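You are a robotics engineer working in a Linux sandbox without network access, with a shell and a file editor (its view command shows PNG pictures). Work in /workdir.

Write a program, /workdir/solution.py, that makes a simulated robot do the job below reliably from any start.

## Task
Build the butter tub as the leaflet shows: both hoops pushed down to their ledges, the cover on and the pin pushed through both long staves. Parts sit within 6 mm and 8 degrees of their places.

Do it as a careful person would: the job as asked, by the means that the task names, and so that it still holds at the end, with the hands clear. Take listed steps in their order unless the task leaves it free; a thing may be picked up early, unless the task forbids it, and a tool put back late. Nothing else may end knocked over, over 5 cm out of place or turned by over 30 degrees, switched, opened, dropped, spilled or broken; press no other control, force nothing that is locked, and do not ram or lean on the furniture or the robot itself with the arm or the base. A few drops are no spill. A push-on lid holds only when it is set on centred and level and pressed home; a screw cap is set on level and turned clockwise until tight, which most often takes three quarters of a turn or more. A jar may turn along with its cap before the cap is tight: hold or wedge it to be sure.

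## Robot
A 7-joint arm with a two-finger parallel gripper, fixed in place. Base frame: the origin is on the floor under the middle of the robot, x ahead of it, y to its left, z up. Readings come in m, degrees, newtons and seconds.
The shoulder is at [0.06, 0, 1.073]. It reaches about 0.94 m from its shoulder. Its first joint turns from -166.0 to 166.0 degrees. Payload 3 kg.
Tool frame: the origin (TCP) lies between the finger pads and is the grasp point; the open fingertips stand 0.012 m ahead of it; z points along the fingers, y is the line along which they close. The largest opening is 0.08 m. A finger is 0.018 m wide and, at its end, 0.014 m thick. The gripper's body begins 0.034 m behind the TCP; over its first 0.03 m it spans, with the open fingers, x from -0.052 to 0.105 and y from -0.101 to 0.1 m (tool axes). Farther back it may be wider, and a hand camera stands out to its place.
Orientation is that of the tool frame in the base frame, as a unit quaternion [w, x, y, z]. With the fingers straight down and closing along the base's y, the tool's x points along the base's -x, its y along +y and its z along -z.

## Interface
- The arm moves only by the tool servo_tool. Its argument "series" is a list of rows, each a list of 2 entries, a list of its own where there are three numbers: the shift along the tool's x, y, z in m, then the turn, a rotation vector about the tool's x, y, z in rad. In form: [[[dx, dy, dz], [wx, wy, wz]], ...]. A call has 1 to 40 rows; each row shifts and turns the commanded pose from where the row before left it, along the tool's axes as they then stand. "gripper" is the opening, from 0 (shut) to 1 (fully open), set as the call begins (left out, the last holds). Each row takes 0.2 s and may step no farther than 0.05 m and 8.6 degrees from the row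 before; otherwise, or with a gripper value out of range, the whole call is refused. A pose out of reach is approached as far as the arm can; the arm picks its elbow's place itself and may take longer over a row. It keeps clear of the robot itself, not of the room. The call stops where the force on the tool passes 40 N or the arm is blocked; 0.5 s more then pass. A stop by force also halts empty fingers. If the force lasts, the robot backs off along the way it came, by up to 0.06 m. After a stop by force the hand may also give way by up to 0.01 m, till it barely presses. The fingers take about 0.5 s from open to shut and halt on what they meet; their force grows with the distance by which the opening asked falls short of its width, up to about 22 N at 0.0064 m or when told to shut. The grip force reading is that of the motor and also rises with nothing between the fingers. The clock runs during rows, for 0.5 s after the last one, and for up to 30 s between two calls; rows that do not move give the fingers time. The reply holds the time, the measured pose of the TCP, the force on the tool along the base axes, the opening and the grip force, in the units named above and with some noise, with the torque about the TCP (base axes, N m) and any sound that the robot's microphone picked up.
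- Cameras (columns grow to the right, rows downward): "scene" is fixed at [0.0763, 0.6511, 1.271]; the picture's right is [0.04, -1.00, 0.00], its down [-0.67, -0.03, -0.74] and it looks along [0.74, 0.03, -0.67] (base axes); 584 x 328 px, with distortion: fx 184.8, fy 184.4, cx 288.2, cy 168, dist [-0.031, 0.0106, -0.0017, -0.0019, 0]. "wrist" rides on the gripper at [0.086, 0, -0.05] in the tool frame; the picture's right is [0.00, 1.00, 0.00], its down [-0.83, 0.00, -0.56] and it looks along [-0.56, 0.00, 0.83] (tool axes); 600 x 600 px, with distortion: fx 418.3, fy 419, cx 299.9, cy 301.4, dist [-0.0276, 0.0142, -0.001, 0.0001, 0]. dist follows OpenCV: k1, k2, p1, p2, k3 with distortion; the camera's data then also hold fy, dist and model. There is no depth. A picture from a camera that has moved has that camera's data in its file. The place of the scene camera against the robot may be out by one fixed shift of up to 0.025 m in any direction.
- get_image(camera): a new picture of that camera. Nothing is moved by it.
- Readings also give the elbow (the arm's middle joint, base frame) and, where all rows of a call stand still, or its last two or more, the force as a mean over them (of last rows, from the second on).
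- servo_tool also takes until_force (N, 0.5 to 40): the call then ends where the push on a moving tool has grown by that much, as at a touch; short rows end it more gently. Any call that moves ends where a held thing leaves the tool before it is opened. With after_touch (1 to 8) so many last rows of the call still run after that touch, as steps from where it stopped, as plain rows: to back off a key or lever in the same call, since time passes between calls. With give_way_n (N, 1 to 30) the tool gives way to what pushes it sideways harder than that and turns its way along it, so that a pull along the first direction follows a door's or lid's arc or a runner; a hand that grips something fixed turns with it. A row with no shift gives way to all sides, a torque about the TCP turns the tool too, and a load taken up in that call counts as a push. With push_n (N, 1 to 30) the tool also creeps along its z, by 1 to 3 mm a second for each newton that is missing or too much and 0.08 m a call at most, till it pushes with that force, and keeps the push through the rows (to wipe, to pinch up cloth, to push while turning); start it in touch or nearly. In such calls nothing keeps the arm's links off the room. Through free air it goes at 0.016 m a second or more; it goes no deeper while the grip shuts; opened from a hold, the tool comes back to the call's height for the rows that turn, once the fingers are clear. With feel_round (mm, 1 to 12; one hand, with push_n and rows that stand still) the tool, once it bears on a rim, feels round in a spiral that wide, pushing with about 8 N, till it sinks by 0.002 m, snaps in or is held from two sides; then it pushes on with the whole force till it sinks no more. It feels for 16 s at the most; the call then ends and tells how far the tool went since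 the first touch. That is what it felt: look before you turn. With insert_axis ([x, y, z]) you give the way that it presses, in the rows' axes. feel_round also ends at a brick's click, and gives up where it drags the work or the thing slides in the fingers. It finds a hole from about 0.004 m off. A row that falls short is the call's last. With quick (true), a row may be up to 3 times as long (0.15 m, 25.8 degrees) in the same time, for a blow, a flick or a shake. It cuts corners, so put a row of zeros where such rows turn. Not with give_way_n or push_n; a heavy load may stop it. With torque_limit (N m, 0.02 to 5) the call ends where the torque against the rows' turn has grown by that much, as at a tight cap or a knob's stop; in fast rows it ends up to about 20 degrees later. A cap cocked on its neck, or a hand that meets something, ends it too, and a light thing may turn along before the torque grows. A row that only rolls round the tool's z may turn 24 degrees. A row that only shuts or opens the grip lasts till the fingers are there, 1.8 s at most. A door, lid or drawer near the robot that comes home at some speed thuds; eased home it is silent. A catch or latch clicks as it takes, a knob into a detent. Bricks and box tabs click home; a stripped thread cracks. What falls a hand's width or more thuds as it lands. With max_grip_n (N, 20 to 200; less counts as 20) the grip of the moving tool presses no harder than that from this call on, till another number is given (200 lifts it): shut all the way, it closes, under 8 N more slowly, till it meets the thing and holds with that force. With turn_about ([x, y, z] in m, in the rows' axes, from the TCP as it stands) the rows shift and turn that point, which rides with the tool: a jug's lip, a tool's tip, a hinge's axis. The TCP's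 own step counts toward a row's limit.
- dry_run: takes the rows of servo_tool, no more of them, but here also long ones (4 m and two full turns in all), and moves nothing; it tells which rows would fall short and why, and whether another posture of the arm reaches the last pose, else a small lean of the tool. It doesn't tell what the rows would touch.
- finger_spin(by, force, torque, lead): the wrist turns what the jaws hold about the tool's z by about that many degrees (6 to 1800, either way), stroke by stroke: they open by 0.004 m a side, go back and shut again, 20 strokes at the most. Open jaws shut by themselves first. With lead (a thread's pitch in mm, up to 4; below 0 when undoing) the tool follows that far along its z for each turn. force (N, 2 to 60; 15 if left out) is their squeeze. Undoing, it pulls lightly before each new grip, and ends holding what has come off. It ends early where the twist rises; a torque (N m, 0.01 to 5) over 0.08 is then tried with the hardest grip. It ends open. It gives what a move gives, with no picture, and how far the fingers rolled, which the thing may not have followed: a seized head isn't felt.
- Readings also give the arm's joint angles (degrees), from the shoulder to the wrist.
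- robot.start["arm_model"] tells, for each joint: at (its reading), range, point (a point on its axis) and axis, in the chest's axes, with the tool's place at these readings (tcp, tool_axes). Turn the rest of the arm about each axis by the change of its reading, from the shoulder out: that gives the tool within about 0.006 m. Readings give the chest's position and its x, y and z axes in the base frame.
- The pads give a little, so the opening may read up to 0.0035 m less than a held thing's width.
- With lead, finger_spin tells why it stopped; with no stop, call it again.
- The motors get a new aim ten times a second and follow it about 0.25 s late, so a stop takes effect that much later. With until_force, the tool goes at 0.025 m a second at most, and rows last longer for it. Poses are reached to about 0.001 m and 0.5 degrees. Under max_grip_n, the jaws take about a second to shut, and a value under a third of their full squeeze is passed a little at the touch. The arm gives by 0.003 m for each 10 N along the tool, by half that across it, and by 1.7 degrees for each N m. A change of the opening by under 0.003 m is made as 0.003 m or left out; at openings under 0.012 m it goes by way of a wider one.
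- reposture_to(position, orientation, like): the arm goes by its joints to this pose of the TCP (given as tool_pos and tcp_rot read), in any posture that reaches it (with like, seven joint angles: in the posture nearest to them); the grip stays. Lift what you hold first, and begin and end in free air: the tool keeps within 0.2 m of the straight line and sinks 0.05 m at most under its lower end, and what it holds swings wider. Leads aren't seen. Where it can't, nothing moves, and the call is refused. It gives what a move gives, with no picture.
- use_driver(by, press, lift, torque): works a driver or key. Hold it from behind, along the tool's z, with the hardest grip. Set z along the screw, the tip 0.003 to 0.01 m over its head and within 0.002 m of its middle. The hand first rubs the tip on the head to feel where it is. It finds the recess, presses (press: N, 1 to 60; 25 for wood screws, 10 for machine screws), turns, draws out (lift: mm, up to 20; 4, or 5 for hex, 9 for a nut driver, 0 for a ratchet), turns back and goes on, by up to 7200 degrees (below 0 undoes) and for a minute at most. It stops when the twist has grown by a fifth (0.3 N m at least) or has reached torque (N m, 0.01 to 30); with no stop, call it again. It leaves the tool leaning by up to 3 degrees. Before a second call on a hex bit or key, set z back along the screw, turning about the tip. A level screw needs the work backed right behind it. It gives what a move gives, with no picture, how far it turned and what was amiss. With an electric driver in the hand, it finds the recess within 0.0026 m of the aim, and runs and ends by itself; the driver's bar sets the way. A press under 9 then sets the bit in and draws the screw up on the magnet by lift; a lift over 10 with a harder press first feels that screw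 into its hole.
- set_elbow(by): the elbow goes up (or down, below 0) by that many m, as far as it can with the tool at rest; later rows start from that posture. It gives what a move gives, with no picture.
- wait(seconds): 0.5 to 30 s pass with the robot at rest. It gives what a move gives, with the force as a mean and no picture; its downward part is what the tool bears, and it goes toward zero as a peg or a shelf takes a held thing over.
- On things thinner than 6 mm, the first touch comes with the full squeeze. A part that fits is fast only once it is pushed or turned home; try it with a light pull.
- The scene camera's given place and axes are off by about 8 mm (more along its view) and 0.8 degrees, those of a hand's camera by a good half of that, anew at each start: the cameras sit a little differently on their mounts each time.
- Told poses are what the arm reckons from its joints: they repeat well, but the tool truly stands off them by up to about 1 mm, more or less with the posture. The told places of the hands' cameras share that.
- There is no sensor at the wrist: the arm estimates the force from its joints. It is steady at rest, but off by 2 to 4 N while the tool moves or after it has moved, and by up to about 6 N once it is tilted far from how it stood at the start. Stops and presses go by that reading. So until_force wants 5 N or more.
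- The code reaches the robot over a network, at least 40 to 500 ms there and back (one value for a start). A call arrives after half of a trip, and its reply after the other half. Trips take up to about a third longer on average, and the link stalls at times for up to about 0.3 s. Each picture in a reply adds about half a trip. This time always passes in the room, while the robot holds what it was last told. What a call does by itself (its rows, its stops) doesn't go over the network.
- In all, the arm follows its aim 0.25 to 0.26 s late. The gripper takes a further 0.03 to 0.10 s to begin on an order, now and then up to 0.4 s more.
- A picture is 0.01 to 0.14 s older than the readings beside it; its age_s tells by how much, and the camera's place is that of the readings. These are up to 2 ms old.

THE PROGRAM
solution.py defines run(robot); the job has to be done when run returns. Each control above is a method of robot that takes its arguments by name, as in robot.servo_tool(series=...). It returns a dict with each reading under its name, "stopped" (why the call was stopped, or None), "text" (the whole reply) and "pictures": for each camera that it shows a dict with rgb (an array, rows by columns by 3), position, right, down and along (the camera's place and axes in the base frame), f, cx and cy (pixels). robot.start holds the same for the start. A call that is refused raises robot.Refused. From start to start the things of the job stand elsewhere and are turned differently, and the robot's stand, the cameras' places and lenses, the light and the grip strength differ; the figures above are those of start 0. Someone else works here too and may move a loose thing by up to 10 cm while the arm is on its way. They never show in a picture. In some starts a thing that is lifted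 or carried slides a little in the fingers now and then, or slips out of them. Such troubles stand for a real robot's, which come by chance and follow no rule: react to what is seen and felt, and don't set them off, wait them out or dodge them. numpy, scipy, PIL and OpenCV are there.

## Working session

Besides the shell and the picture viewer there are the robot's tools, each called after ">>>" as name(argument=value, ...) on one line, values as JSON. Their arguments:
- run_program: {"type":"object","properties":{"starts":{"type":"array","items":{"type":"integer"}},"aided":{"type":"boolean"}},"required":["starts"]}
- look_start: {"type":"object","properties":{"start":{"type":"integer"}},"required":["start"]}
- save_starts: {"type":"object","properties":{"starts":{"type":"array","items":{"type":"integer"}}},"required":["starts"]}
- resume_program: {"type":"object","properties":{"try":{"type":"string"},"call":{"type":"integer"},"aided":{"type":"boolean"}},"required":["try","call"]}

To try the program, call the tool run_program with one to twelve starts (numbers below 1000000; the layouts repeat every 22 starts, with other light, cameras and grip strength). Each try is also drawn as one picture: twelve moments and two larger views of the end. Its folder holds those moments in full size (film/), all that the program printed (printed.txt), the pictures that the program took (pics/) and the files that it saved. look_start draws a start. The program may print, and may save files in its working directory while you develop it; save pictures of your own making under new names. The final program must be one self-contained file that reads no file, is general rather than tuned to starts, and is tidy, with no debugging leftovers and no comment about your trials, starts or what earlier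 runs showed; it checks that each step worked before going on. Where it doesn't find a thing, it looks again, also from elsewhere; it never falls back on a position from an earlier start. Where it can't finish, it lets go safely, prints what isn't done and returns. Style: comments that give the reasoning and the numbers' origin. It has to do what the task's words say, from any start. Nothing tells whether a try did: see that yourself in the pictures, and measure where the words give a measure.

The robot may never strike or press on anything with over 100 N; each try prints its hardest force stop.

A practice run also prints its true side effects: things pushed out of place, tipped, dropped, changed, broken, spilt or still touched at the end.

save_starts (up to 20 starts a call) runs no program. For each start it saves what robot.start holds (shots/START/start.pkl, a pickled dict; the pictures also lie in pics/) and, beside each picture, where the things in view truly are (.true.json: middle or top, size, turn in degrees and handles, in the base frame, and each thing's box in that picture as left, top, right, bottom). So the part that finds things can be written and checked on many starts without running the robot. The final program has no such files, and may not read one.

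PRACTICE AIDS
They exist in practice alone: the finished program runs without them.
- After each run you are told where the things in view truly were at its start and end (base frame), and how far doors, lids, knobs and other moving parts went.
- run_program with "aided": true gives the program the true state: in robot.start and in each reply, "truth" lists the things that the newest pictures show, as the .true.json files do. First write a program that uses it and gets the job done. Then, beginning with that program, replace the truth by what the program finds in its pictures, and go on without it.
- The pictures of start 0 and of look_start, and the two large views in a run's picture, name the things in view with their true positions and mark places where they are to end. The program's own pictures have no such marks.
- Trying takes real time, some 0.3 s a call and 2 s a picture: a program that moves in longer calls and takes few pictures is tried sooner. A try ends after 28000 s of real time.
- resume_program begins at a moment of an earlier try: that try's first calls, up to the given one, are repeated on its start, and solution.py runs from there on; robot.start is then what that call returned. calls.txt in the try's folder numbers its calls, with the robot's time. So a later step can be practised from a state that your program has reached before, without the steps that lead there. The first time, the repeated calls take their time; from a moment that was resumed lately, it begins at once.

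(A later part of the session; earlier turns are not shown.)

```bash
cd /workdir/dev; cat src/80_grasps.py src/82_places.py
```

```text
# ------------------------------------------------------------------ grasps, and plans to move a part

PLAY = 4.5 * MM         # room between each finger and the part as the hand comes in
RELEASE = 2.5 * MM      # the same as it lets go
FINGER_ROOM, BODY_ROOM = 1.2 * MM, 2.5 * MM
STAND_OFF = 0.055
GROOVE_FLOOR, GROOVE_RADIUS = 5 * MM, 56 * MM


class Grasps:
    """Ways to hold a shape: tool poses in its frame, widths between the fingers, and what speaks against each.

    Grasps of one family differ only in depth. A shallow one is made with the fingertips on the table.
    """

    def __init__(self, T, width, cost, family, shallow):
        self.T, self.width, self.cost, self.family, self.shallow = T, width, cost, family, shallow

    def __len__(self):
        return len(self.T)

    def __getitem__(self, which):
        return Grasps(*(column[which] for column in vars(self).values()))

    def hands(self, play):
        """The hand's boxes in the tool frame for each grasp."""
        spread = np.concatenate([fingers(2.0) - fingers(0.0), 0 * HAND])
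        return hand_boxes(0.0) + spread * (opening_for(self.width, play) / 2)[:, None, None, None]


def opening_for(width, play):
    # The jaws reach openings under 12 mm only by way of a wider one.
    return np.maximum(width + 2 * play, 12.5 * MM)


def grasps_from(shape, table):
    """Grasps from rows of (TCP in mm, way in, closing line, width in mm, cost, family, shallow).

    The camera may be on either side; it should see the part's length, so that a slip can be measured.
    """
    tcp, way, closing, width, cost, family, shallow = (np.array(column * 2) for column in zip(*table))
    side = np.repeat([1, -1], len(table))
    T = pose(axes(way, side[:, None] * np.cross(closing, way)), tcp * MM)
    if hasattr(shape, "height"):
        spine = apply(inv(T @ CAMERA), np.linspace(0, shape.height, 16)[:, None] * UP)
        u = np.clip(spine[..., :2] / np.maximum(spine[..., 2:], 1e-3), -0.68, 0.68)
        cost = cost + 1.5 * np.exp(-norm(np.ptp(u, axis=1), axis=1) / 0.2)
    grasps = Grasps(T, width * MM, cost, 2 * family + (side > 0), shallow)
    return grasps[gaps(placed(T, HAND), shape.boxes, 0.004).min(1) > 2.5 * MM]


def edge_grasps(shape, roll):
    """The pads close on the stave's outer corners, their line turned by roll about its length.

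    They have to reach past those corners, since the bevels squeeze out of the grip.
    """
    top = shape.height / MM
    spots = [(22, 10.9, 42.1), (40, 10.9, 42.1), (67, 8, 40.2), (76, 8, 40.2), (85, 8, 40.2)]
    spots += [(z, 5.2, 38.4) for z in np.arange(108, top - 8, 14)]
    table = []
    for family, ((z, x, width), angle, side) in enumerate(product(spots, (0, 20, 35, 44, 52, 60, 70, 80, 90, 102, 115), (1, -1))):
        sin, cos = np.sin(angle * DEG), np.cos(angle * DEG)
        way = rot(2, roll) @ (side * sin, 0, -cos)
        deepest = 12 * sin + 9 * abs(cos)
        # One pad bites more than the middle and one less. Rolled by about 18 degrees,
        # the one on the inner face's side of the corner may lie flat on its bevel.
        lever = 20 * abs(np.sin(roll))
        spare = min(lever, (x - 2) * (side > 0 and abs(roll) > 11.5 * DEG) - lever)
        for least in [b for b in (1, 2, 3, 4.5, 6.5, 9) if b < deepest + spare - 1 and angle > 30] + [deepest + spare]:
            if least > 0.9:
                tcp = np.array([x, 0, z]) - (deepest + spare - least) / max(sin, 0.1) * way
                cost = 0.3 + 0.8 * np.exp(-least / 2.5) + 0.025 * min(abs(roll) / DEG, 10) + 0.005 * abs(z - 0.5 * top)
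                table.append((tcp, way, rot(2, roll)[:, 1], width * np.cos(roll), cost, family, least < 6))
    return table


def face_grasps(shape):
    """The outer pad has to cover the crown of the stave's arc, so it may be 7.5 mm off the middle at most.

    The deeper the stave is in the fingers, the farther it can slide before it falls.
    """
    top = shape.height / MM
    spots = [(top - 4, 8), (top - 8, 8), (top - 14, 8), (top - 29, 8 if top > 150 else 11), (76, 11), (32, 14)]
    spots += [(125, 8)] * (top > 150)
    table = []
    for (z, width), angle, y in product(spots, (0, 6, 12, 20, 35, 50, 65, 78, 90, 110), (-7.5, -4, 0, 4, 7.5)):
        for side in (1, -1) if angle else (1,):
            way = np.array([0, side * np.sin(angle * DEG), -np.cos(angle * DEG)])
            cost = 0.004 * y * y + 0.005 * angle + 0.003 * max(0, top - 30 - z) + np.exp((z - top) / 12)
            table.append(((width / 2, y, z), way, (1, 0, 0), width, cost, 1000 + len(table), False))
    return table


def hoop_grasps(shape):
    """The wall is pinched by its upper part, so that the rest can go over the staves."""
    table = []
    for family, lean in enumerate(np.array([0, -15, 15, -30, 30, -45, 45]) * DEG):
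        way = rot(0, lean) @ -UP
        tip = np.array([shape.radius / MM, 0, 9 + 9 * abs(np.sin(lean))])
        table.append((tip - 12 * way, way, (1, 0, 0), 5.1, 0.02 * abs(lean) / DEG, family, False))
    return table


def cover_grasps():
    table = []
    for x, lean in product((0, -12, 12, -24, 24), np.array([0, -15, 15, -30, 30, -45, 45]) * DEG):
        way = rot(1, lean) @ -UP
        tip = np.array([x, 0, 19.5 + 9 * abs(np.sin(lean))])
        table.append((tip - 12 * way, way, (0, 1, 0), 14.8, 0.01 * abs(x) + 0.015 * abs(lean) / DEG, len(table), False))
    return table


def pin_grasps():
    """By the head, to push it home; by the shaft, only to lay it elsewhere."""
    table = []
    for family, ((z, width), angle) in enumerate(product(((160, 19.8), (125, 10), (90, 10), (55, 10)), (50, 70, 90, 110, 130))):
        sin, cos = np.sin(angle * DEG), np.cos(angle * DEG)
        way = np.array([sin, 0, -cos])
        for bite in (3, 5, 8, 11):
            tcp = z * UP - (12 * sin + 9 * abs(cos) - bite) / sin * way
            table.append((tcp, way, (0, 1, 0), width, 0.9 * np.exp(-bite / 3) + 0.008 * abs(angle - 90), family, bite < 7))
    return table


@lru_cache(maxsize=None)
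def grasps_of(shape, rolls=()):
    if shape in STAVES:
        table = edge_grasps(shape, 0.0) + face_grasps(shape)
        for k, roll in enumerate(rolls, 1):
            table += [(*row[:5], row[5] + 2000 * k, row[6]) for row in edge_grasps(shape, roll * DEG)]
        return grasps_from(shape, table)
    return grasps_from(shape, cover_grasps() if shape is COVER else pin_grasps() if shape is PIN else hoop_grasps(shape))


def grasps_for(part):
    """A lying stave also gets grasps with a more level closing line, so that both fingers can get low."""
    x, y, z = part.T[2, :3]
    if part.shape not in STAVES or abs(z) > 0.9 or abs(y) > abs(x):
        return grasps_of(part.shape)
    level = int(round(np.clip(np.arctan(y / x) / DEG, -20, 20)))
    return grasps_of(part.shape, tuple(roll for roll in (level, level - np.sign(level) * 4, level - np.sign(level) * 8)
                                       if roll * level > 0 and (roll == level or abs(roll) > 3)))


def alike(shape, T):
    """The poses in which the part looks the same."""
    if shape in STAVES:
        return [T]
    if shape is PIN:        # its x points down, or nearly
        T = pose(axes(T[:3, 2], (1e-3, 0, -1)), T[:3, 3])
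        return [T @ pose(rot(2, angle * DEG)) for angle in (0, -25, 25, -50, 50)]
    count = 2 if shape is COVER else 24
    return [T @ pose(rot(2, 2 * np.pi * k / count)) for k in range(count)]


def hand_room(tools, hands, obstacles):
    """For each tool pose, how much more room than they need the fingers and the rest of the hand have."""
    boxes = hands @ np.swapaxes(tools[:, None, :3, :3], -1, -2)
    boxes[..., 3, :] += tools[:, None, :3, 3]
    boxes[..., 4, :] = hands[..., 4, :]
    room = gaps(boxes, obstacles, 0.016)
    return np.minimum(room[:, :6].min(1) - FINGER_ROOM, (room[:, 6:].min(1) - BODY_ROOM) / 3)


class Hold:
    """The hand on a part at one pose: the way by which it comes or goes empty, and the way that it goes laden."""

    def __init__(self, T, grasps, k, way, laden, cost):
        self.T, self.index, self.way, self.laden, self.cost = T, k, way, laden, cost
        self.grasp, self.width, self.shallow = grasps.T[k], grasps.width[k], grasps.shallow[k]
        self.place = self.q_empty = self.q_laden = None

    def check(self, obstacles):
        """Find a posture from which the arm can go both ways, and add its cost."""
        tool = self.T @ self.grasp
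        for q in postures(tool)[::7][:4]:
            ways = []
            for offsets in ([self.way], self.laden):
                stops = [tool] + [shifted(tool, offset) for offset in offsets]
                ways.append(follow(q, np.concatenate([between(a, b, 0.025, 1) for a, b in zip(stops, stops[1:])])))
            if all(way is not None for way in ways) and gaps(link_boxes(np.concatenate([[q]] + ways)), obstacles).min() > 0.012:
                self.q_empty, self.q_laden = ways[0][-1], ways[1][-1]
                self.cost += posture_cost(q)
                return
        self.cost = np.inf


def holds(T, grasps, play, laden, obstacles, squeeze=0.0):
    """The grasps of a part at T that leave the hand room, also on its way; laden lists offsets, the nearest first.

    Once a part is in the hand there is no choice of grasp, and the hand may squeeze by more closely.
    """
    tools, hands = T @ grasps.T, grown(grasps.hands(play), -squeeze)
    # The flange, 0.207 m behind the TCP, gets no farther than 0.8 m from the shoulder.
    live = np.flatnonzero((tools[:, 2, 2] < 0.1) & (norm(apply(tools, [(0, 0, -0.207)])[:, 0] - SHOULDER, axis=1) < 0.8))
    room = np.full(len(tools), -1.0)
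    room[live] = hand_room(tools[live], hands[live], obstacles)
    live = np.flatnonzero(room > 0)
    live = live[np.lexsort((grasps.cost[live], grasps.family[live]))]
    live = live[np.unique(grasps.family[live], return_index=True)[1]]
    for start, end in zip([np.zeros(3)] + laden, laden):
        for share in (0.4, 1):
            live = live[hand_room(shifted(tools[live], start + share * (end - start)), hands[live], obstacles) > 0]
    found = []
    back = -tools[:, :3, 2]
    rising = unit(UP - tools[:, 2:3, 1] * tools[:, :3, 1])
    for way in (back, unit(back + rising), rising):
        along = room[live]
        for distance in (0.008, 0.02, 0.035, STAND_OFF):
            along = np.minimum(along, hand_room(shifted(tools[live], distance * way[live]), hands[live], obstacles))
        found += [Hold(T, grasps, k, STAND_OFF * way[k], laden, 0.9 * np.exp(-r / (1.3 * MM)))
                  for k, r in zip(live, along) if r > 0]
        live = live[along <= 0]
    return found


def way_out(part, others):
    """A straight way by which the part comes free of the others, as near to straight up as can be, or None."""
    fixed = solid(others)
    ways = [UP] + [rot(2, a * DEG) @ rot(1, e * DEG) @ UP for e in (20, 45, 70) for a in range(0, 360, 45)]
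    if abs(part.T[2, 2]) > 0.9:
        ways.insert(0, part.T[:3, 2] * np.sign(part.T[2, 2]))
    least = min(gaps(placed(part.T, part.shape.core), fixed).min(), 0) - 0.5 * MM
    for way in ways:
        steps = np.arange(3, 61, 3)[:, None] * MM * way
        if gaps(placed(shifted(part.T, steps), part.shape.core), fixed).min() > least:
            return 0.06 * way
    return None


class Place:
    """Where a part may go, in the frame of the tub or the board, and the offsets by which it comes, the last first."""

    def __init__(self, frame, local, entry, cost=0.0, name=None, slack=4 * MM, beyond=4 * MM):
        self.frame, self.local, self.offsets, self.cost, self.name = frame, local, entry, cost, name
        self.slack = slack      # how far short of its place the part may be let go
        self.beyond = beyond    # how far past its place it may go in search of a touch

    @property
    def T(self):
        return self.frame.T @ self.local

    @property
    def entry(self):
        return [self.frame.T[:3, :3] @ offset for offset in self.offsets]


def drops(shape, grasps, places, obstacles, squeeze=0.0):
    """The holds in which the hand can bring a part to one of the places and let go."""
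    found = []
    for place in places:
        for T in alike(shape, place.T):
            for hold in holds(T, grasps, RELEASE, place.entry, obstacles, squeeze):
                hold.place = place
                hold.cost += place.cost
                found.append(hold)
    return found


def cheapest(sides, obstacles):
    """One hold from each list, all with the same grasp, of least cost; postures are sought only for hopeful ones."""
    def hope(hold):
        return hold.cost + 0.1 * (hold.q_empty is None)

    groups = {}
    for k, side in enumerate(sides):
        for hold in sorted(side, key=hope):
            groups.setdefault(hold.index, [[] for _ in sides])[k].append(hold)
    groups = [group for group in groups.values() if all(group)]
    for _ in range(500 * bool(groups)):
        group = min(groups, key=lambda g: sum(hope(side[0]) for side in g))
        if any(side[0].cost == np.inf for side in group):
            break
        fresh = [side for side in group if side[0].q_empty is None]
        if not fresh:
            return [side[0] for side in group]
        fresh[0][0].check(obstacles)
        fresh[0].sort(key=hope)
    done = [[min(side, key=lambda h: np.inf if h.q_empty is None else h.cost) for side in group] for group in groups]
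    done = [pair for pair in done if all(hold.q_empty is not None for hold in pair)]
    return min(done, key=total_cost, default=None)


def total_cost(plan):
    return sum(hold.cost for hold in plan) if plan else np.inf


def picks(part, others, obstacles):
    """The holds in which the hand can take the part and lift it free, and the grasps that they index."""
    lift = way_out(part, others)
    grasps = grasps_for(part)
    found = [] if lift is None else [hold for T in alike(part.shape, part.T)
                                     for hold in holds(T, grasps, PLAY, [lift], obstacles)]
    used, indices = np.unique([hold.index for hold in found], return_inverse=True)
    grasps = grasps[used.astype(int)]
    grasps.family = np.arange(len(grasps))
    for hold, index in zip(found, indices):
        hold.index = index
        hold.cost += grasps.cost[index]
        for failed in part.failed:
            distance, angle = apart(part.T @ failed, hold.T @ hold.grasp)
            hold.cost += 1.5 * np.exp(-distance / 0.02 - angle / (40 * DEG))
    return found, grasps
# ------------------------------------------------------------------ places, and sliding what cannot be gripped

BOARD_AREA = np.array([(-430, -215), (430, 115)]) * MM
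TABLE_AREA = np.array([(-570, -232), (560, 260)]) * MM      # what there is of the table round the board
SHORT_TOP, LONG_TOP = GROOVE_FLOOR + SHORT.height, GROOVE_FLOOR + LONG.height
# Heights over the board: the hoops' lower rims on their ledges, the cover's plug within the staves.
HOME = {LIGHT_HOOP: 0.060, DARK_HOOP: 0.103, COVER: SHORT_TOP - 8 * MM}


def within(points, area, margin=0.0):
    return ((points[..., :2] > area[0] + margin) & (points[..., :2] < area[1] - margin)).all(-1)


def groove_place(scene, k, out=0.0, aside=0.0):
    """The k-th of ten places round the tub, leaning by so many degrees. The stave comes from outside, where its bevels have room."""
    turn, clear = k * 36 * DEG, 0.029 * UP      # 6 mm over the rim
    local = pose(rot(2, turn)) @ pose(p=(GROOVE_RADIUS, 0, GROOVE_FLOOR))
    local = local @ nudged(np.eye(4), np.array([7, 0, 12]) * MM, np.array([0, 0, 0, -aside, out, 0]) * DEG)
    outside = clear + 0.02 * level_dir(turn)
    return Place(scene.tub, local, [clear, outside, outside + 0.02 * UP], 0.05 * out, name=k)


def groove_places(scene, k):
    """A stave that leans outward rights itself when let go; one that leans inward may stay so.

    Next to a long stave, a lean out and away from it makes room for the hand's body.
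    """
    away = {1: 1, 4: -1}.get(k % 5)
    return [groove_place(scene, k, 0.7)] + ([groove_place(scene, k, 2, away)] if away else [])


def final_places(scene, shape):
    """Where a hoop, the cover or the pin is let go."""
    if shape is PIN:
        # Along the line between the two holes. A push would tip the tub, so the head stays 1.5 mm off the stave.
        near, far = (apply(inv(scene.tub.T) @ scene.built[k].T, (8 * MM, 0, HOLE_HEIGHT)) for k in (0, 5))
        back = unit(near - far)
        return [Place(scene.tub, pose(axes(back, -UP), near - 0.1435 * back), [0.16 * back], name=shape, slack=3 * MM, beyond=0)]
    if shape is COVER:
        return [Place(scene.tub, pose(p=HOME[shape] * UP), [(LONG_TOP + 0.012 - HOME[shape]) * UP], name=shape)]
    # A hoop is led over the short staves till the inner finger is about to meet them.
    return [Place(scene.tub, pose(p=(SHORT_TOP - 6 * MM) * UP), [(LONG_TOP - SHORT_TOP + 0.018) * UP],
                  name=shape, slack=0.045, beyond=0)]


def place_of(scene, part):
    """The name of the place that a part is in, or None. A hoop has its place once it is round the long staves."""
    shape, T = part.shape, inv(scene.tub.T) @ part.T
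    if shape in STAVES:
        k = int(round(heading(T[:3, 3]) / (36 * DEG))) % 10
        there = np.all(np.less(apart(part.T, groove_place(scene, k).T), (5 * MM, 7 * DEG)))
        return k if there and (k % 5 == 0) == (shape is LONG) else None
    if shape is PIN:
        ends = apply(T, [(0, 0, 0), (0, 0, 0.145)]) - (GROOVE_FLOOR + HOLE_HEIGHT) * UP
        there = norm(ends[:, 1:], axis=1).max() < 0.01 and abs(ends[1, 0] - 0.064) < 5 * MM and ends[0, 0] < -0.07
    elif shape is COVER:
        there = norm(T[:3, 3] - HOME[shape] * UP) < 4 * MM and T[2, 2] > np.cos(4 * DEG)
    else:
        there = norm(T[:2, 3]) < 0.012 and HOME[shape] - 0.01 < T[2, 3] < LONG_TOP - 0.005 and T[2, 2] > np.cos(20 * DEG)
    return shape if there else None


def finished_tub(scene):
    """The boxes of all ten staves in their places."""
    return boxes_of([Part(SHORT if k % 5 else LONG, groove_place(scene, k).T) for k in range(10)])


def is_free(place, part, scene, margin):
    """Whether the loose parts leave room for this part in the place and on its way in."""
    others = np.concatenate([scene.clutter, boxes_of([p for p in scene.loose if p is not part])])
    poses = shifted(place.T, np.array([np.zeros(3)] + place.entry))
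    return gaps(placed(poses, part.shape.boxes), others).min() > margin


def slot_places(scene, part):
    """The free slots of the racks: a stave stands in one while the hand takes a new grip."""
    places = [Place(scene.board, pose(rot(2, turn), (x * MM, y * MM, 0)) @ pose(p=(-7 * MM, 0, 0)), [0.045 * UP], 1.0)
              for x, y, turn in product(RACK_SLOTS, RACK_ROWS, (0, np.pi))]
    places = [place for place in places if is_free(place, part, scene, 7 * MM)]
    lying = [p.middle for p in scene.loose if p is not part and p.shape in STAVES and p.T[2, 2] < 0.9]
    for place in places:        # a stave that stands is in the way of those that lie near
        place.cost += sum(0.15 * np.exp(-norm((middle - place.T[:3, 3])[:2]) / 0.08) for middle in lying)
        place.cost += 6 * max(0, out_from_shoulder(place.T[:3, 3]) - 0.66)
    return places


def resting(shape, flat_down=True):
    """The pose of a part that lies on the plane z = 0 with its middle over the origin and its length along x."""
    if shape is PIN:                            # on its head and its tip
        R, support = rot(1, 88 * DEG), (9.9, 0, 145)
    elif shape in STAVES and flat_down:
        R, support = axes((1, 0, 0), UP), (0, 0, 0)
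    elif shape in STAVES:                       # on its thickest step and its top
        R, support = rot(1, 90 * DEG + np.arctan(6 * MM / (shape.height - 0.057))), (14, 0, 52)
    else:
        R, support = np.eye(3), (0, 0, 0)
    return pose(R, -np.r_[(R @ shape.middle)[:2], (R @ support)[2] * MM])


def lying_places(scene, part, avoid=()):
    """Roomy places to lay a part on the board, in good reach, clear of the tub and far from the points to avoid."""
    shape, board = part.shape, scene.board
    x, y = np.meshgrid(np.arange(-0.41, 0.42, 0.025), np.arange(-0.2, 0.11, 0.025))
    spots = np.c_[x.ravel(), y.ravel(), 0 * x.ravel()]
    spots = spots[norm(spots - apply(inv(board.T), scene.tub.T[:3, 3]), axis=1) > 0.15]
    others = np.concatenate([scene.clutter, board.boxes[1:], boxes_of(scene.parts(part, board)), finished_tub(scene)])
    base = 2 * np.abs(out_from_shoulder(apply(board.T, spots)) - 0.55)
    for point in avoid:
        base += np.exp(-norm((apply(board.T, spots) - point)[:, :2], axis=1) / 0.08)
    places = []
    turns = np.arange(1 if hasattr(shape, "radius") else 12) * 30 * DEG
    for flat_down, turn in product((True, False)[:1 + (shape in STAVES)], turns):
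        local = pose(rot(2, turn), spots) @ resting(shape, flat_down)
        room = gaps(placed(board.T @ local, shape.boxes), others, 0.045).min(1)
        on_board = within(apply(local, shape.points[::5]), BOARD_AREA, -6 * MM).all(1)
        cost = np.where(on_board & (room > 7 * MM), base + 20 * (0.045 - room), np.inf)
        for _ in range(2):
            k = cost.argmin()
            if cost[k] < np.inf:
                places.append(Place(board, local[k], [0.05 * UP], 2 + cost[k], slack=0.015))
                cost[norm(spots - spots[k], axis=1) < 0.08] = np.inf
    return sorted(places, key=lambda place: place.cost)


def slides(scene, part):
    """Level motions that bring a lying part to where the fingers have room beside it, the shortest first.

    Each is the motion, the pose in which the part should come to lie, and whether it sinks on the way.
    """
    shape, board = part.shape, scene.board
    lie = resting(shape, part.T[2, 0] > 0)
    length = 0 if shape is COVER else 2
    yaw = heading(board.T[:3, :3].T @ part.T[:3, length])
    steps = np.array([np.zeros(3)] + [d * MM * level_dir(a) for d in (12, 24, 38, 55, 80, 115, 160, 220)
                                      for a in np.r_[np.arange(16) * np.pi / 8, yaw, yaw + np.pi]])
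    turns = np.array([0, -10, 10, -22, 22, -38, 38, -60, 60]) * DEG
    steps, turns = np.repeat(steps, len(turns), 0), np.tile(turns, len(steps))
    spots = apply(inv(board.T), part.middle) * [1, 1, 0] + steps
    ends = pose(rot(2, yaw + turns), spots) @ lie
    rim = apply(ends, shape.points[::5])
    # It has to end with its middle well on the board, or wholly on the table.
    on_board = within(spots, BOARD_AREA, 0.024) & (part.middle[2] > board.T[2, 3] + 2 * MM)
    on_table = ~within(rim, BOARD_AREA, -2 * MM).any(1) & within(rim, TABLE_AREA).all(1)
    ends = board.T @ shifted(ends, -BOARD_THICKNESS * on_table[:, None] * UP)
    others = scene.parts(part)
    standing = np.concatenate([scene.clutter, boxes_of([p for p in others if p is not board]), board.boxes[1:]])
    live = np.flatnonzero(on_board | on_table)
    live = live[gaps(placed(ends[live], shape.boxes), standing).min(1) > MM]

    def motions(share):
        R = rot(2, share * turns[live])
        return pose(R, part.middle - R @ part.middle + share * steps[live] @ board.T[:3, :3].T)

    fixed = np.concatenate([solid(others), scene.tub.boxes])
    least = min(gaps(placed(part.T, shape.core), fixed).min() - 0.7 * MM, MM)
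    for share in (0.1, 0.2, 0.35, 0.5, 0.65, 0.8, 1):
        live = live[gaps(placed(motions(share) @ part.T, shape.core), fixed).min(1) > least]
    # The room for the fingers beside the best few places along its length.
    sides = np.array([box((x - 11, x + 11), (side * 24, side * 45), (3, 40))
                      for x in np.linspace(-0.7, 0.7, 5) * shape.size / MM for side in (-1, 1)])
    frames = board.T @ pose(rot(2, yaw + turns[live]), spots[live] - BOARD_THICKNESS * on_table[live, None] * UP)
    room = gaps(placed(frames, sides), np.concatenate([standing, board.boxes[:1]]), 0.02)
    room = np.sort(room.reshape(len(live), 5, 2).min(2), 1)[:, -3:]
    cost = (norm(steps[live], axis=1) / 0.1 + np.abs(turns[live]) / (50 * DEG) + (room < 2 * MM).sum(1) * 0.5
            + 6 * np.maximum(0, out_from_shoulder(frames[:, :3, 3]) - 0.68))
    moves = motions(1)
    return [(moves[k], ends[live[k]], abs(apply(ends[live[k]], shape.middle)[2] - part.middle[2]) > 2 * MM)
            for k in np.argsort(cost) if room[k, -1] > 2 * MM]


def finger_path(scene, part, motion):
    """A posture over the part and the tool's poses by which the shut fingertips press on it and slide it; or None."""
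    shape = part.shape
    if shape in STAVES and part.T[2, 0] > 0:
        points = [(14, 0, 30), (11, 0, 75), (8, 0, shape.height / MM - 17)]
    elif shape in STAVES:                       # between the two places on which it rests
        points = [(0, 0, z) for z in np.linspace(66, shape.height / MM - 22, 3)]
    else:
        points = [(x, 0, 32) for x in (-22, 0, 22)] if shape is COVER else [(0, 0, z) for z in (40, 90, 158)]
    points = apply(part.T, np.array(points) * MM) + (shape is PIN) * np.outer((5, 5, 9.9), UP) * MM
    length = part.T[:3, 0 if shape is COVER else 2]
    turn = to_rotvec(motion[:3, :3])[2]
    # Pressed where it moves the most, the part turns with the fingers.
    order = np.argsort(-norm(apply(motion, points) - points, axis=1)) if abs(turn) > DEG else (1, 0, 2)
    tool, obstacles = hand_boxes(0.0), scene.obstacles(part)
    for lean, point, across in product((0, 18, -18, 32, -32), points[list(order)], (0, 90)):
        for closing in (rot(2, (across + flip) * DEG) @ unit(length * [1, 1, 0]) for flip in (0, 180)):
            way = from_rotvec(lean * DEG * closing) @ -UP
            side = np.cross(closing, way)
            start = pose(axes(way, side), point - 0.012 * way + 9 * MM * np.sign(np.round(side[2], 3)) * side)
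            R = rot(2, np.linspace(0, turn, 9))
            moved = np.linspace(part.middle, apply(motion, part.middle), 9)
            path = pose(R, moved - R @ part.middle) @ start
            above = shifted(start, 0.04 * UP)
            route_poses = np.concatenate([between(above, start, 0.02, 1), path, [shifted(path[-1], 0.04 * UP)]])
            if gaps(placed(route_poses, tool), obstacles).min() > 1.5 * MM:
                for q in postures(above)[::9][:3]:
                    if follow(q, route_poses) is not None:
                        return q, path
    return None
```

```bash
cd /workdir/dev; cat src/84_plans.py src/86_hand.py
```

```text
# ------------------------------------------------------------------ choosing the next move


class Move:
    """A part to be carried by a plan (the holds to take it and to set it down), or to be slid by a motion."""

    def __init__(self, part, plan=None, motion=None, end=None, sinks=False):
        self.part, self.plan, self.motion, self.sinks = part, plan, motion, sinks
        self.end = plan[-1].T if plan else end


@contextmanager
def supposing(part, T):
    actual, part.T = part.T, T
    try:
        yield
    finally:
        part.T = actual


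def carry(scene, part, places, then=None, extra=NO_BOXES):
    """The best move of the part to one of the places after which then() holds. With places None, any way to take it."""
    obstacles = np.concatenate([scene.obstacles(part), extra])
    starts, grasps = picks(part, scene.parts(part), obstacles)
    if not starts or places is None:
        plan = cheapest([starts], obstacles)
        return plan and Move(part, plan)
    ends = drops(part.shape, grasps, places() if callable(places) else places, obstacles)
    for _ in range(5):
        plan = cheapest([starts, ends], obstacles)
        if not plan:
            break
        with supposing(part, plan[1].T):
            if then is None or then():
                return Move(part, plan)
        ends = [hold for hold in ends if apart(hold.T, plan[1].T)[0] > 0.02 or apart(hold.T, plan[1].T)[1] > 20 * DEG]
    return None


def slide(scene, part, then):
    """The shortest slide of a lying part after which then() holds."""
    if hasattr(part.shape, "radius") or (part.shape is not COVER and abs(part.T[2, 2]) > 0.5):
        return None
    refused = []
    for motion, end, sinks in slides(scene, part):
        if len(refused) < 40 and all(np.any(np.greater(apart(end, T), (0.02, 14 * DEG))) for T in refused):
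            with supposing(part, end):
                good = then()
            if good and finger_path(scene, part, motion):
                return Move(part, motion=motion, end=end, sinks=sinks)
            refused.append(end)
    return None


def stations(scene, part):
    """Where a part can wait: a stave in a slot, the others on the board."""
    return slot_places(scene, part) if part.shape in STAVES else lying_places(scene, part)


def first(moves):
    return next(filter(None, moves), None)


def uppermost(parts):
    return sorted(parts, key=lambda p: 0.02 * len(p.failed) - p.middle[2])


def moves_toward(scene, parts, goals):
    """Ever longer ways to bring one of the parts to a goal; the first move of each, or None."""
    def ready(part):
        return carry(scene, part, goals)

    def nearly_ready(part):
        return carry(scene, part, lambda: goals + stations(scene, part))

    for part in parts:
        yield ready(part)
    for part in parts:
        yield carry(scene, part, lambda: stations(scene, part), lambda: ready(part))
    for part in (p for p in parts if p.shape in STAVES and not nearly_ready(p)):
        yield carry(scene, part, lambda: lying_places(scene, part), lambda: nearly_ready(part))


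def set_aside(scene, part, avoid, then=None):
    """A move that takes a part well away from a point."""
    def away(places):
        for place in places:
            place.cost += 2 * np.exp(-norm((place.T[:3, 3] - avoid)[:2]) / 0.12)
        return [place for place in places if norm((apply(place.T, part.shape.middle) - part.middle)[:2]) > 0.03]

    return ((part.shape in STAVES and carry(scene, part, lambda: away(slot_places(scene, part)), then))
            or carry(scene, part, lambda: away(lying_places(scene, part, [avoid])), then))


def neighbours(scene, part, reach=0.14):
    """The loose parts round a part, the nearest first; those that were moved before come later."""
    near = [(gaps(part.boxes, other.boxes, reach).min(), other) for other in scene.loose if other is not part]
    return [other for gap, other in sorted(near, key=lambda n: n[0] + 0.04 * n[1].shoves)
            if gap < reach and other.shoves < 3]


def moves_to_free(scene, parts):
    """Moves that let the hand get at one of the parts: by sliding it, or by taking its neighbours away."""
    def shove(other, part, then=None):
        move = set_aside(scene, other, part.middle, then)
        other.shoves += bool(move)
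        return move

    shut_in = [part for part in parts if not carry(scene, part, None)] or parts
    for part in shut_in:
        for other in neighbours(scene, part)[:4]:
            with supposing(other, shifted(other.T, UP)):
                helps = carry(scene, part, None)
            if helps:
                yield shove(other, part, lambda: carry(scene, part, None))
    for part in shut_in:
        for other in neighbours(scene, part, 2 * MM):
            if other.middle[2] > part.middle[2]:
                yield shove(other, part)
        yield slide(scene, part, lambda: carry(scene, part, None))
    for part in shut_in:
        for other in neighbours(scene, part):
            yield shove(other, part)
    for part in shut_in:
        for other in neighbours(scene, part, 0.05):
            yield slide(scene, other, lambda: carry(scene, other, None))


def next_move(scene, shape, goals):
    parts = uppermost(p for p in scene.loose if p.shape is shape)
    return first(moves_toward(scene, parts, goals)) or first(moves_to_free(scene, parts))


def clearing_move(scene):
    """Before the staves go in: a move for a part that they would touch, or would shut in."""
    tub = finished_tub(scene)
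    for part in uppermost(p for p in scene.loose if p.shoves < 2):
        gap = gaps(part.boxes, tub, 0.15).min()
        if gap < 0.025 or (gap < 0.15 and not carry(scene, part, None, extra=tub)):
            move = set_aside(scene, part, scene.tub.middle, lambda: carry(scene, part, None, extra=tub))
            if not move and gap < 0.05:
                move = slide(scene, part, lambda: gaps(part.boxes, tub).min() > 0.025 and carry(scene, part, None, extra=tub))
            if move:
                part.shoves += 1
                return move
    return None
# ------------------------------------------------------------------ handling the parts


class Hand:
    """Takes, carries, sets down and slides parts. Each step is checked by touch or by sight."""

    def __init__(self, scene):
        self.scene, self.arm = scene, scene.arm
        self.part = self.grip = self.width = None       # what it holds, and that part's pose in the tool frame

    @property
    def boxes(self):
        held = placed(self.grip, self.part.shape.boxes) if self.part else NO_BOXES
        return np.concatenate([hand_boxes(self.arm.opening), held])

    def go(self, q, goal):
        travel(self.arm, q, goal, self.boxes, self.scene.obstacles(self.part))

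    def glance(self, part, views):
        """A last look, for someone may have moved the part meanwhile. Gives the small motion by which its pose changed."""
        scene, view, before = self.scene, self.arm.picture(), part.T
        here = scene.refit(part, [view], (4, 3, 2))
        if here.shown > 150 and (here.score < 0.3 or norm(here.middle - part.middle) > 6 * MM):
            scene.views = []
            raise Trouble(f"the {part.shape.name} seems to have moved")
        part.T = scene.refit(part, views + [view], (3, 2, 2)).T
        scene.views = []
        return part.T @ inv(before)

    def take(self, part, hold, views):
        arm = self.arm
        opening = opening_for(hold.width, PLAY)
        arm.grip(opening)
        goal = hold.T @ hold.grasp
        self.go(hold.q_empty, shifted(goal, hold.way))
        goal = self.glance(part, views) @ goal
        part.failed.append(inv(part.T) @ goal)
        # Where the bite is small, the fingertips go on till they feel what the part lies on.
        deeper = 2.5 * MM * hold.shallow
        arm.servo(shifted(goal, hold.way))
        if arm.feel(goal, shifted(goal, -deeper * UP)) < deeper + 2.5 * MM:
            arm.grip(0)
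            self.width = hold.width
            if self.is_gripping():
                self.part, self.grip = part, inv(arm.T) @ part.T
                return self.lift(hold)
            arm.grip(opening)
        arm.feel(shifted(goal, hold.way), force=15)
        raise Trouble(f"the fingers did not get hold of the {part.shape.name}")

    def is_gripping(self):
        # The pads give by up to 3.5 mm.
        return max(self.width - 5 * MM, 0.35 * self.width) < self.arm.opening < self.width + 2.5 * MM

    def lift(self, hold):
        """Lift the part free, and see that it still sits well enough in the fingers to be carried."""
        arm, part, start, way, gripped = self.arm, self.part, self.arm.T, hold.laden[-1], self.grip
        if arm.feel(shifted(start, 0.3 * way), force=14) > 4 * MM and self.is_gripping():
            arm.servo(start)
            self.let_go(hold.way)
            raise Trouble(f"the {part.shape.name} is caught on something")
        arm.servo(shifted(start, way), step=0.015)
        if not self.measure():
            arm.feel(start, force=6)
            self.let_go(hold.way)
            self.scene.look_round(part.middle)
            raise Trouble(f"the {part.shape.name} was not to be seen in the fingers")
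        if apart(inv(gripped), inv(self.grip))[0] > 6 * MM and point_gaps(arm.T[None, :3, 3], part.boxes).min() > 3 * MM:
            raise Trouble(f"the {part.shape.name} has slid to the ends of the fingers")

    def measure(self):
        """See how the part sits in the fingers, for it may slide or swing. Gives the view, if it shows that."""
        arm, part, view = self.arm, self.part, self.arm.picture(with_fingers=True)
        if not self.is_gripping():
            self.part = None
            self.scene.forget(part)
            self.let_go(0.03 * UP)
            self.scene.look_round(arm.T[:3, 3], 0.16)
            raise Trouble(f"the {part.shape.name} slipped out of the fingers")
        cover = np.concatenate([placed(arm.T, grown(fingers(arm.opening + MM), -0.5 * MM)), solid(self.scene.built.values())])
        held = held_pose(part.shape, arm.T, self.grip, view, cover)
        if held:
            self.grip, part.T = inv(arm.T) @ held.T, held.T
        return held and view

    def bring(self, places):
        """Carry the part to where the way into the best of the places begins; gives the hold and a view from there."""
        obstacles = self.scene.obstacles(self.part)
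        for _ in range(3):
            planned = inv(self.grip)
            grasp = Grasps(planned[None], np.array([self.width]), np.zeros(1), np.zeros(1), np.zeros(1, bool))
            plan = first(cheapest([drops(self.part.shape, grasp, places, obstacles, squeeze)], obstacles)
                         for squeeze in (0, 1.5 * MM, 3 * MM))
            if not plan:
                break
            try:
                self.go(plan[0].q_laden, shifted(plan[0].T @ planned, plan[0].laden[-1]))
            finally:
                view = self.measure()
            if not view:
                break
            if np.all(np.less(apart(planned, inv(self.grip)), (2 * MM, 2 * DEG))):
                return plan[0], view
        raise Trouble(f"held as it is, the {self.part.shape.name} cannot be put there")

    def put(self, places):
        """Set the part down in one of the places, and let go once it is felt to rest there. Gives the place."""
        arm, scene, part = self.arm, self.scene, self.part
        # If the foot catches on an edge, it tries a little to each side.
        for aside in ((0, 0), (0, 0), (1.5, 0), (-1.5, 0), (0, 1.5), (0, -1.5)):
            hold, view = self.bring(places)
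            place, places = hold.place, [hold.place]
            local = inv(place.T) @ hold.T
            cover = placed(arm.T, grown(np.concatenate([fingers(arm.opening), self.boxes[len(HAND) + 6:]]), MM))
            if place.frame is scene.tub and not scene.refit_tub([view], cover):
                raise Trouble("the tub is not where it was")
            goal = place.T @ pose(p=(*np.multiply(aside, MM), 0)) @ local @ inv(self.grip)
            way = [shifted(goal, offset) for offset in place.entry[::-1]]
            back = unit(place.entry[0])
            arm.feel(*way, shifted(goal, -place.beyond * back), force=6, step=0.004)
            off = arm.T[:3, 3] - goal[:3, 3]
            if dot(off, back) < place.slack and norm(np.cross(off, back)) < 3 * MM and self.is_gripping():
                part.T, part.failed = arm.T @ self.grip, []
                self.let_go(hold.way)
                return place
            arm.feel(*[T for T in way[:0:-1] if dot(T[:3, 3] - arm.T[:3, 3], back) > -MM], way[0], force=15)
        raise Trouble(f"the {part.shape.name} does not go in")

    def put_anyhow(self):
        """However the part may hang, lower it over the roomiest spot in reach till it touches, and let go."""
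        arm, scene = self.arm, self.scene
        x, y = np.meshgrid(np.arange(-0.36, 0.37, 0.03), np.arange(-0.15, 0.06, 0.03))
        spots = apply(scene.board.T, np.c_[x.ravel(), y.ravel(), 0 * x.ravel()])
        tall = boxes_of(p for p in scene.parts(self.part) if p is scene.tub or p.middle[2] > scene.floor + 0.05)
        merit = (np.minimum(point_gaps(spots, np.concatenate([scene.clutter, tall])).min(1), 0.2)
                 + np.minimum(point_gaps(spots, boxes_of(scene.parts(self.part, scene.board))).min(1), 0.07)
                 - np.maximum(0, out_from_shoulder(spots) - 0.62) - 0.1 * norm(spots - arm.T[:3, 3], axis=1))
        spot = spots[merit.argmax()]
        above = pose(axes(-UP, arm.T[:3, 0] - arm.T[:3, 2]), spot + 0.2 * UP)
        try:
            options = np.concatenate([postures(above @ pose(rot(2, a * DEG)))[:1] for a in range(0, 360, 45)])
            q = options[np.abs(options - arm.q).max(1).argmin()]
            self.go(q, tool_pose(q))
        finally:
            arm.feel(shifted(arm.T, (spot[2] + 0.012 - arm.T[2, 3]) * UP), force=6)
            scene.forget(self.part)
            self.let_go(0.06 * UP)
        scene.look_round(spot)

    def let_go(self, way):
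        self.arm.grip(opening_for(self.width, RELEASE))
        self.part = None
        self.arm.feel(shifted(self.arm.aim, way), force=15)

    def straighten(self, stave, place):
        """Close the fingers round the top of a leaning stave, where that top belongs."""
        arm, play = self.arm, 0.013
        grasps = grasps_of(stave.shape)
        grasps = grasps[(grasps.width < 9 * MM) & (grasps.T[:, 2, 2] < -0.97)]
        obstacles = self.scene.obstacles(stave)
        plan = cheapest([holds(place.T, grasps, play, [MM * UP], obstacles)], obstacles)
        if plan:
            goal, self.width = place.T @ plan[0].grasp, plan[0].width
            arm.grip(opening_for(self.width, play))
            self.go(plan[0].q_empty, shifted(goal, plan[0].way))
            if arm.feel(goal) < 2.5 * MM:
                arm.grip(0)
                stave.T = place.T
            self.let_go(plan[0].way)

    def slide(self, move, views):
        """Press the shut fingertips on a lying part, whose pads grip better than wood on wood, and slide it."""
        arm, part = self.arm, move.part
        found = finger_path(self.scene, part, move.motion)
        if not found:
            raise Trouble(f"the fingers cannot get at the {part.shape.name} to slide it")
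        q, path = found
        arm.grip(0)
        self.go(q, shifted(path[0], 0.04 * UP))
        self.glance(part, views)
        arm.feel(shifted(path[0], -7 * MM * UP), force=6, step=0.004)
        height = arm.T[2, 3] - path[0, 2, 3]
        if abs(height) < 6 * MM:
            if move.sinks:
                arm.servo(rest=3, push_n=8)
                arm.servo(*shifted(path[1:], height * UP), step=0.003, turn=2 * DEG, push_n=8)
            else:
                # The arm gives by 3 mm for each 10 N, so this presses with about 8 N.
                arm.servo(shifted(path[0], (height - 2 * MM) * UP))
                arm.feel(*shifted(path[1:], (height - 2 * MM) * UP), force=15)
        arm.aim = arm.T
        done = norm((arm.T[:3, 3] - path[-1, :3, 3])[:2]) < 0.01
        part.T = move.end if done else pose(arm.T[:3, :3], np.r_[arm.T[:2, 3], path[0, 2, 3]]) @ inv(path[0]) @ part.T
        arm.servo(shifted(arm.T, 0.04 * UP))


def held_pose(shape, tool, grip, view, cover):
    """The held part as fitted to one view, from its last grip and from ways in which it may have slipped; or None."""
    def attempt(T, reaches):
        return rate(fit(Part(shape, T), [view], cover, reaches, LOOSE / 4), [view], cover)

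    def slipped(swings, tilts, shifts):
        return np.array([tool @ pose(rot(1, swing * DEG) @ rot(0, tilt * DEG), (x * MM, 0, z * MM)) @ grip
                         for swing, tilt, (x, z) in product(swings, tilts, shifts)])

    def likeliest(guesses, count):
        i = np.flatnonzero(shape.crease)[::2]
        along = shape.along[i] @ np.swapaxes(guesses[:, :3, :3], 1, 2)
        value, shown = view.evidence(apply(guesses, shape.points[i]), along, view.broad_edges())
        merit = np.minimum(value, 1).sum(1) / (shown.sum(1) + 0.3 * len(i))
        return [attempt(T, (8, 5, 3, 2, 2)) for T in guesses[np.argsort(-merit)[:count]]]

    def best(fits, least):
        # The part has to lie between the pads.
        fits = [f for f in fits if f.score > least and point_gaps(apply(tool, [0.008 * UP]), f.boxes).min() < 0.011]
        return max(fits, key=lambda f: f.gain, default=None)

    near = [attempt(tool @ grip, reaches) for reaches in ((4, 3, 2, 2), (12, 8, 5, 3, 2, 2))]
    if not best(near, 0.66):
        down = -tool[2, [0, 2]]
        shifts = [d * down + step for d in range(0, 25, 3) for step in ((0, 0), (3, 0), (-3, 0), (0, 3), (0, -3))]
        near += likeliest(slipped(range(-9, 10, 3), range(-8, 9, 2), shifts), 20)
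    ticks = np.arange(-15, 16, 3)
    return (best(near, 0.55) or best(likeliest(slipped(np.arange(-90, 91, 2.5), [0], list(product(ticks, ticks))), 15), 0.6)
            or best(near, 0.45))
```

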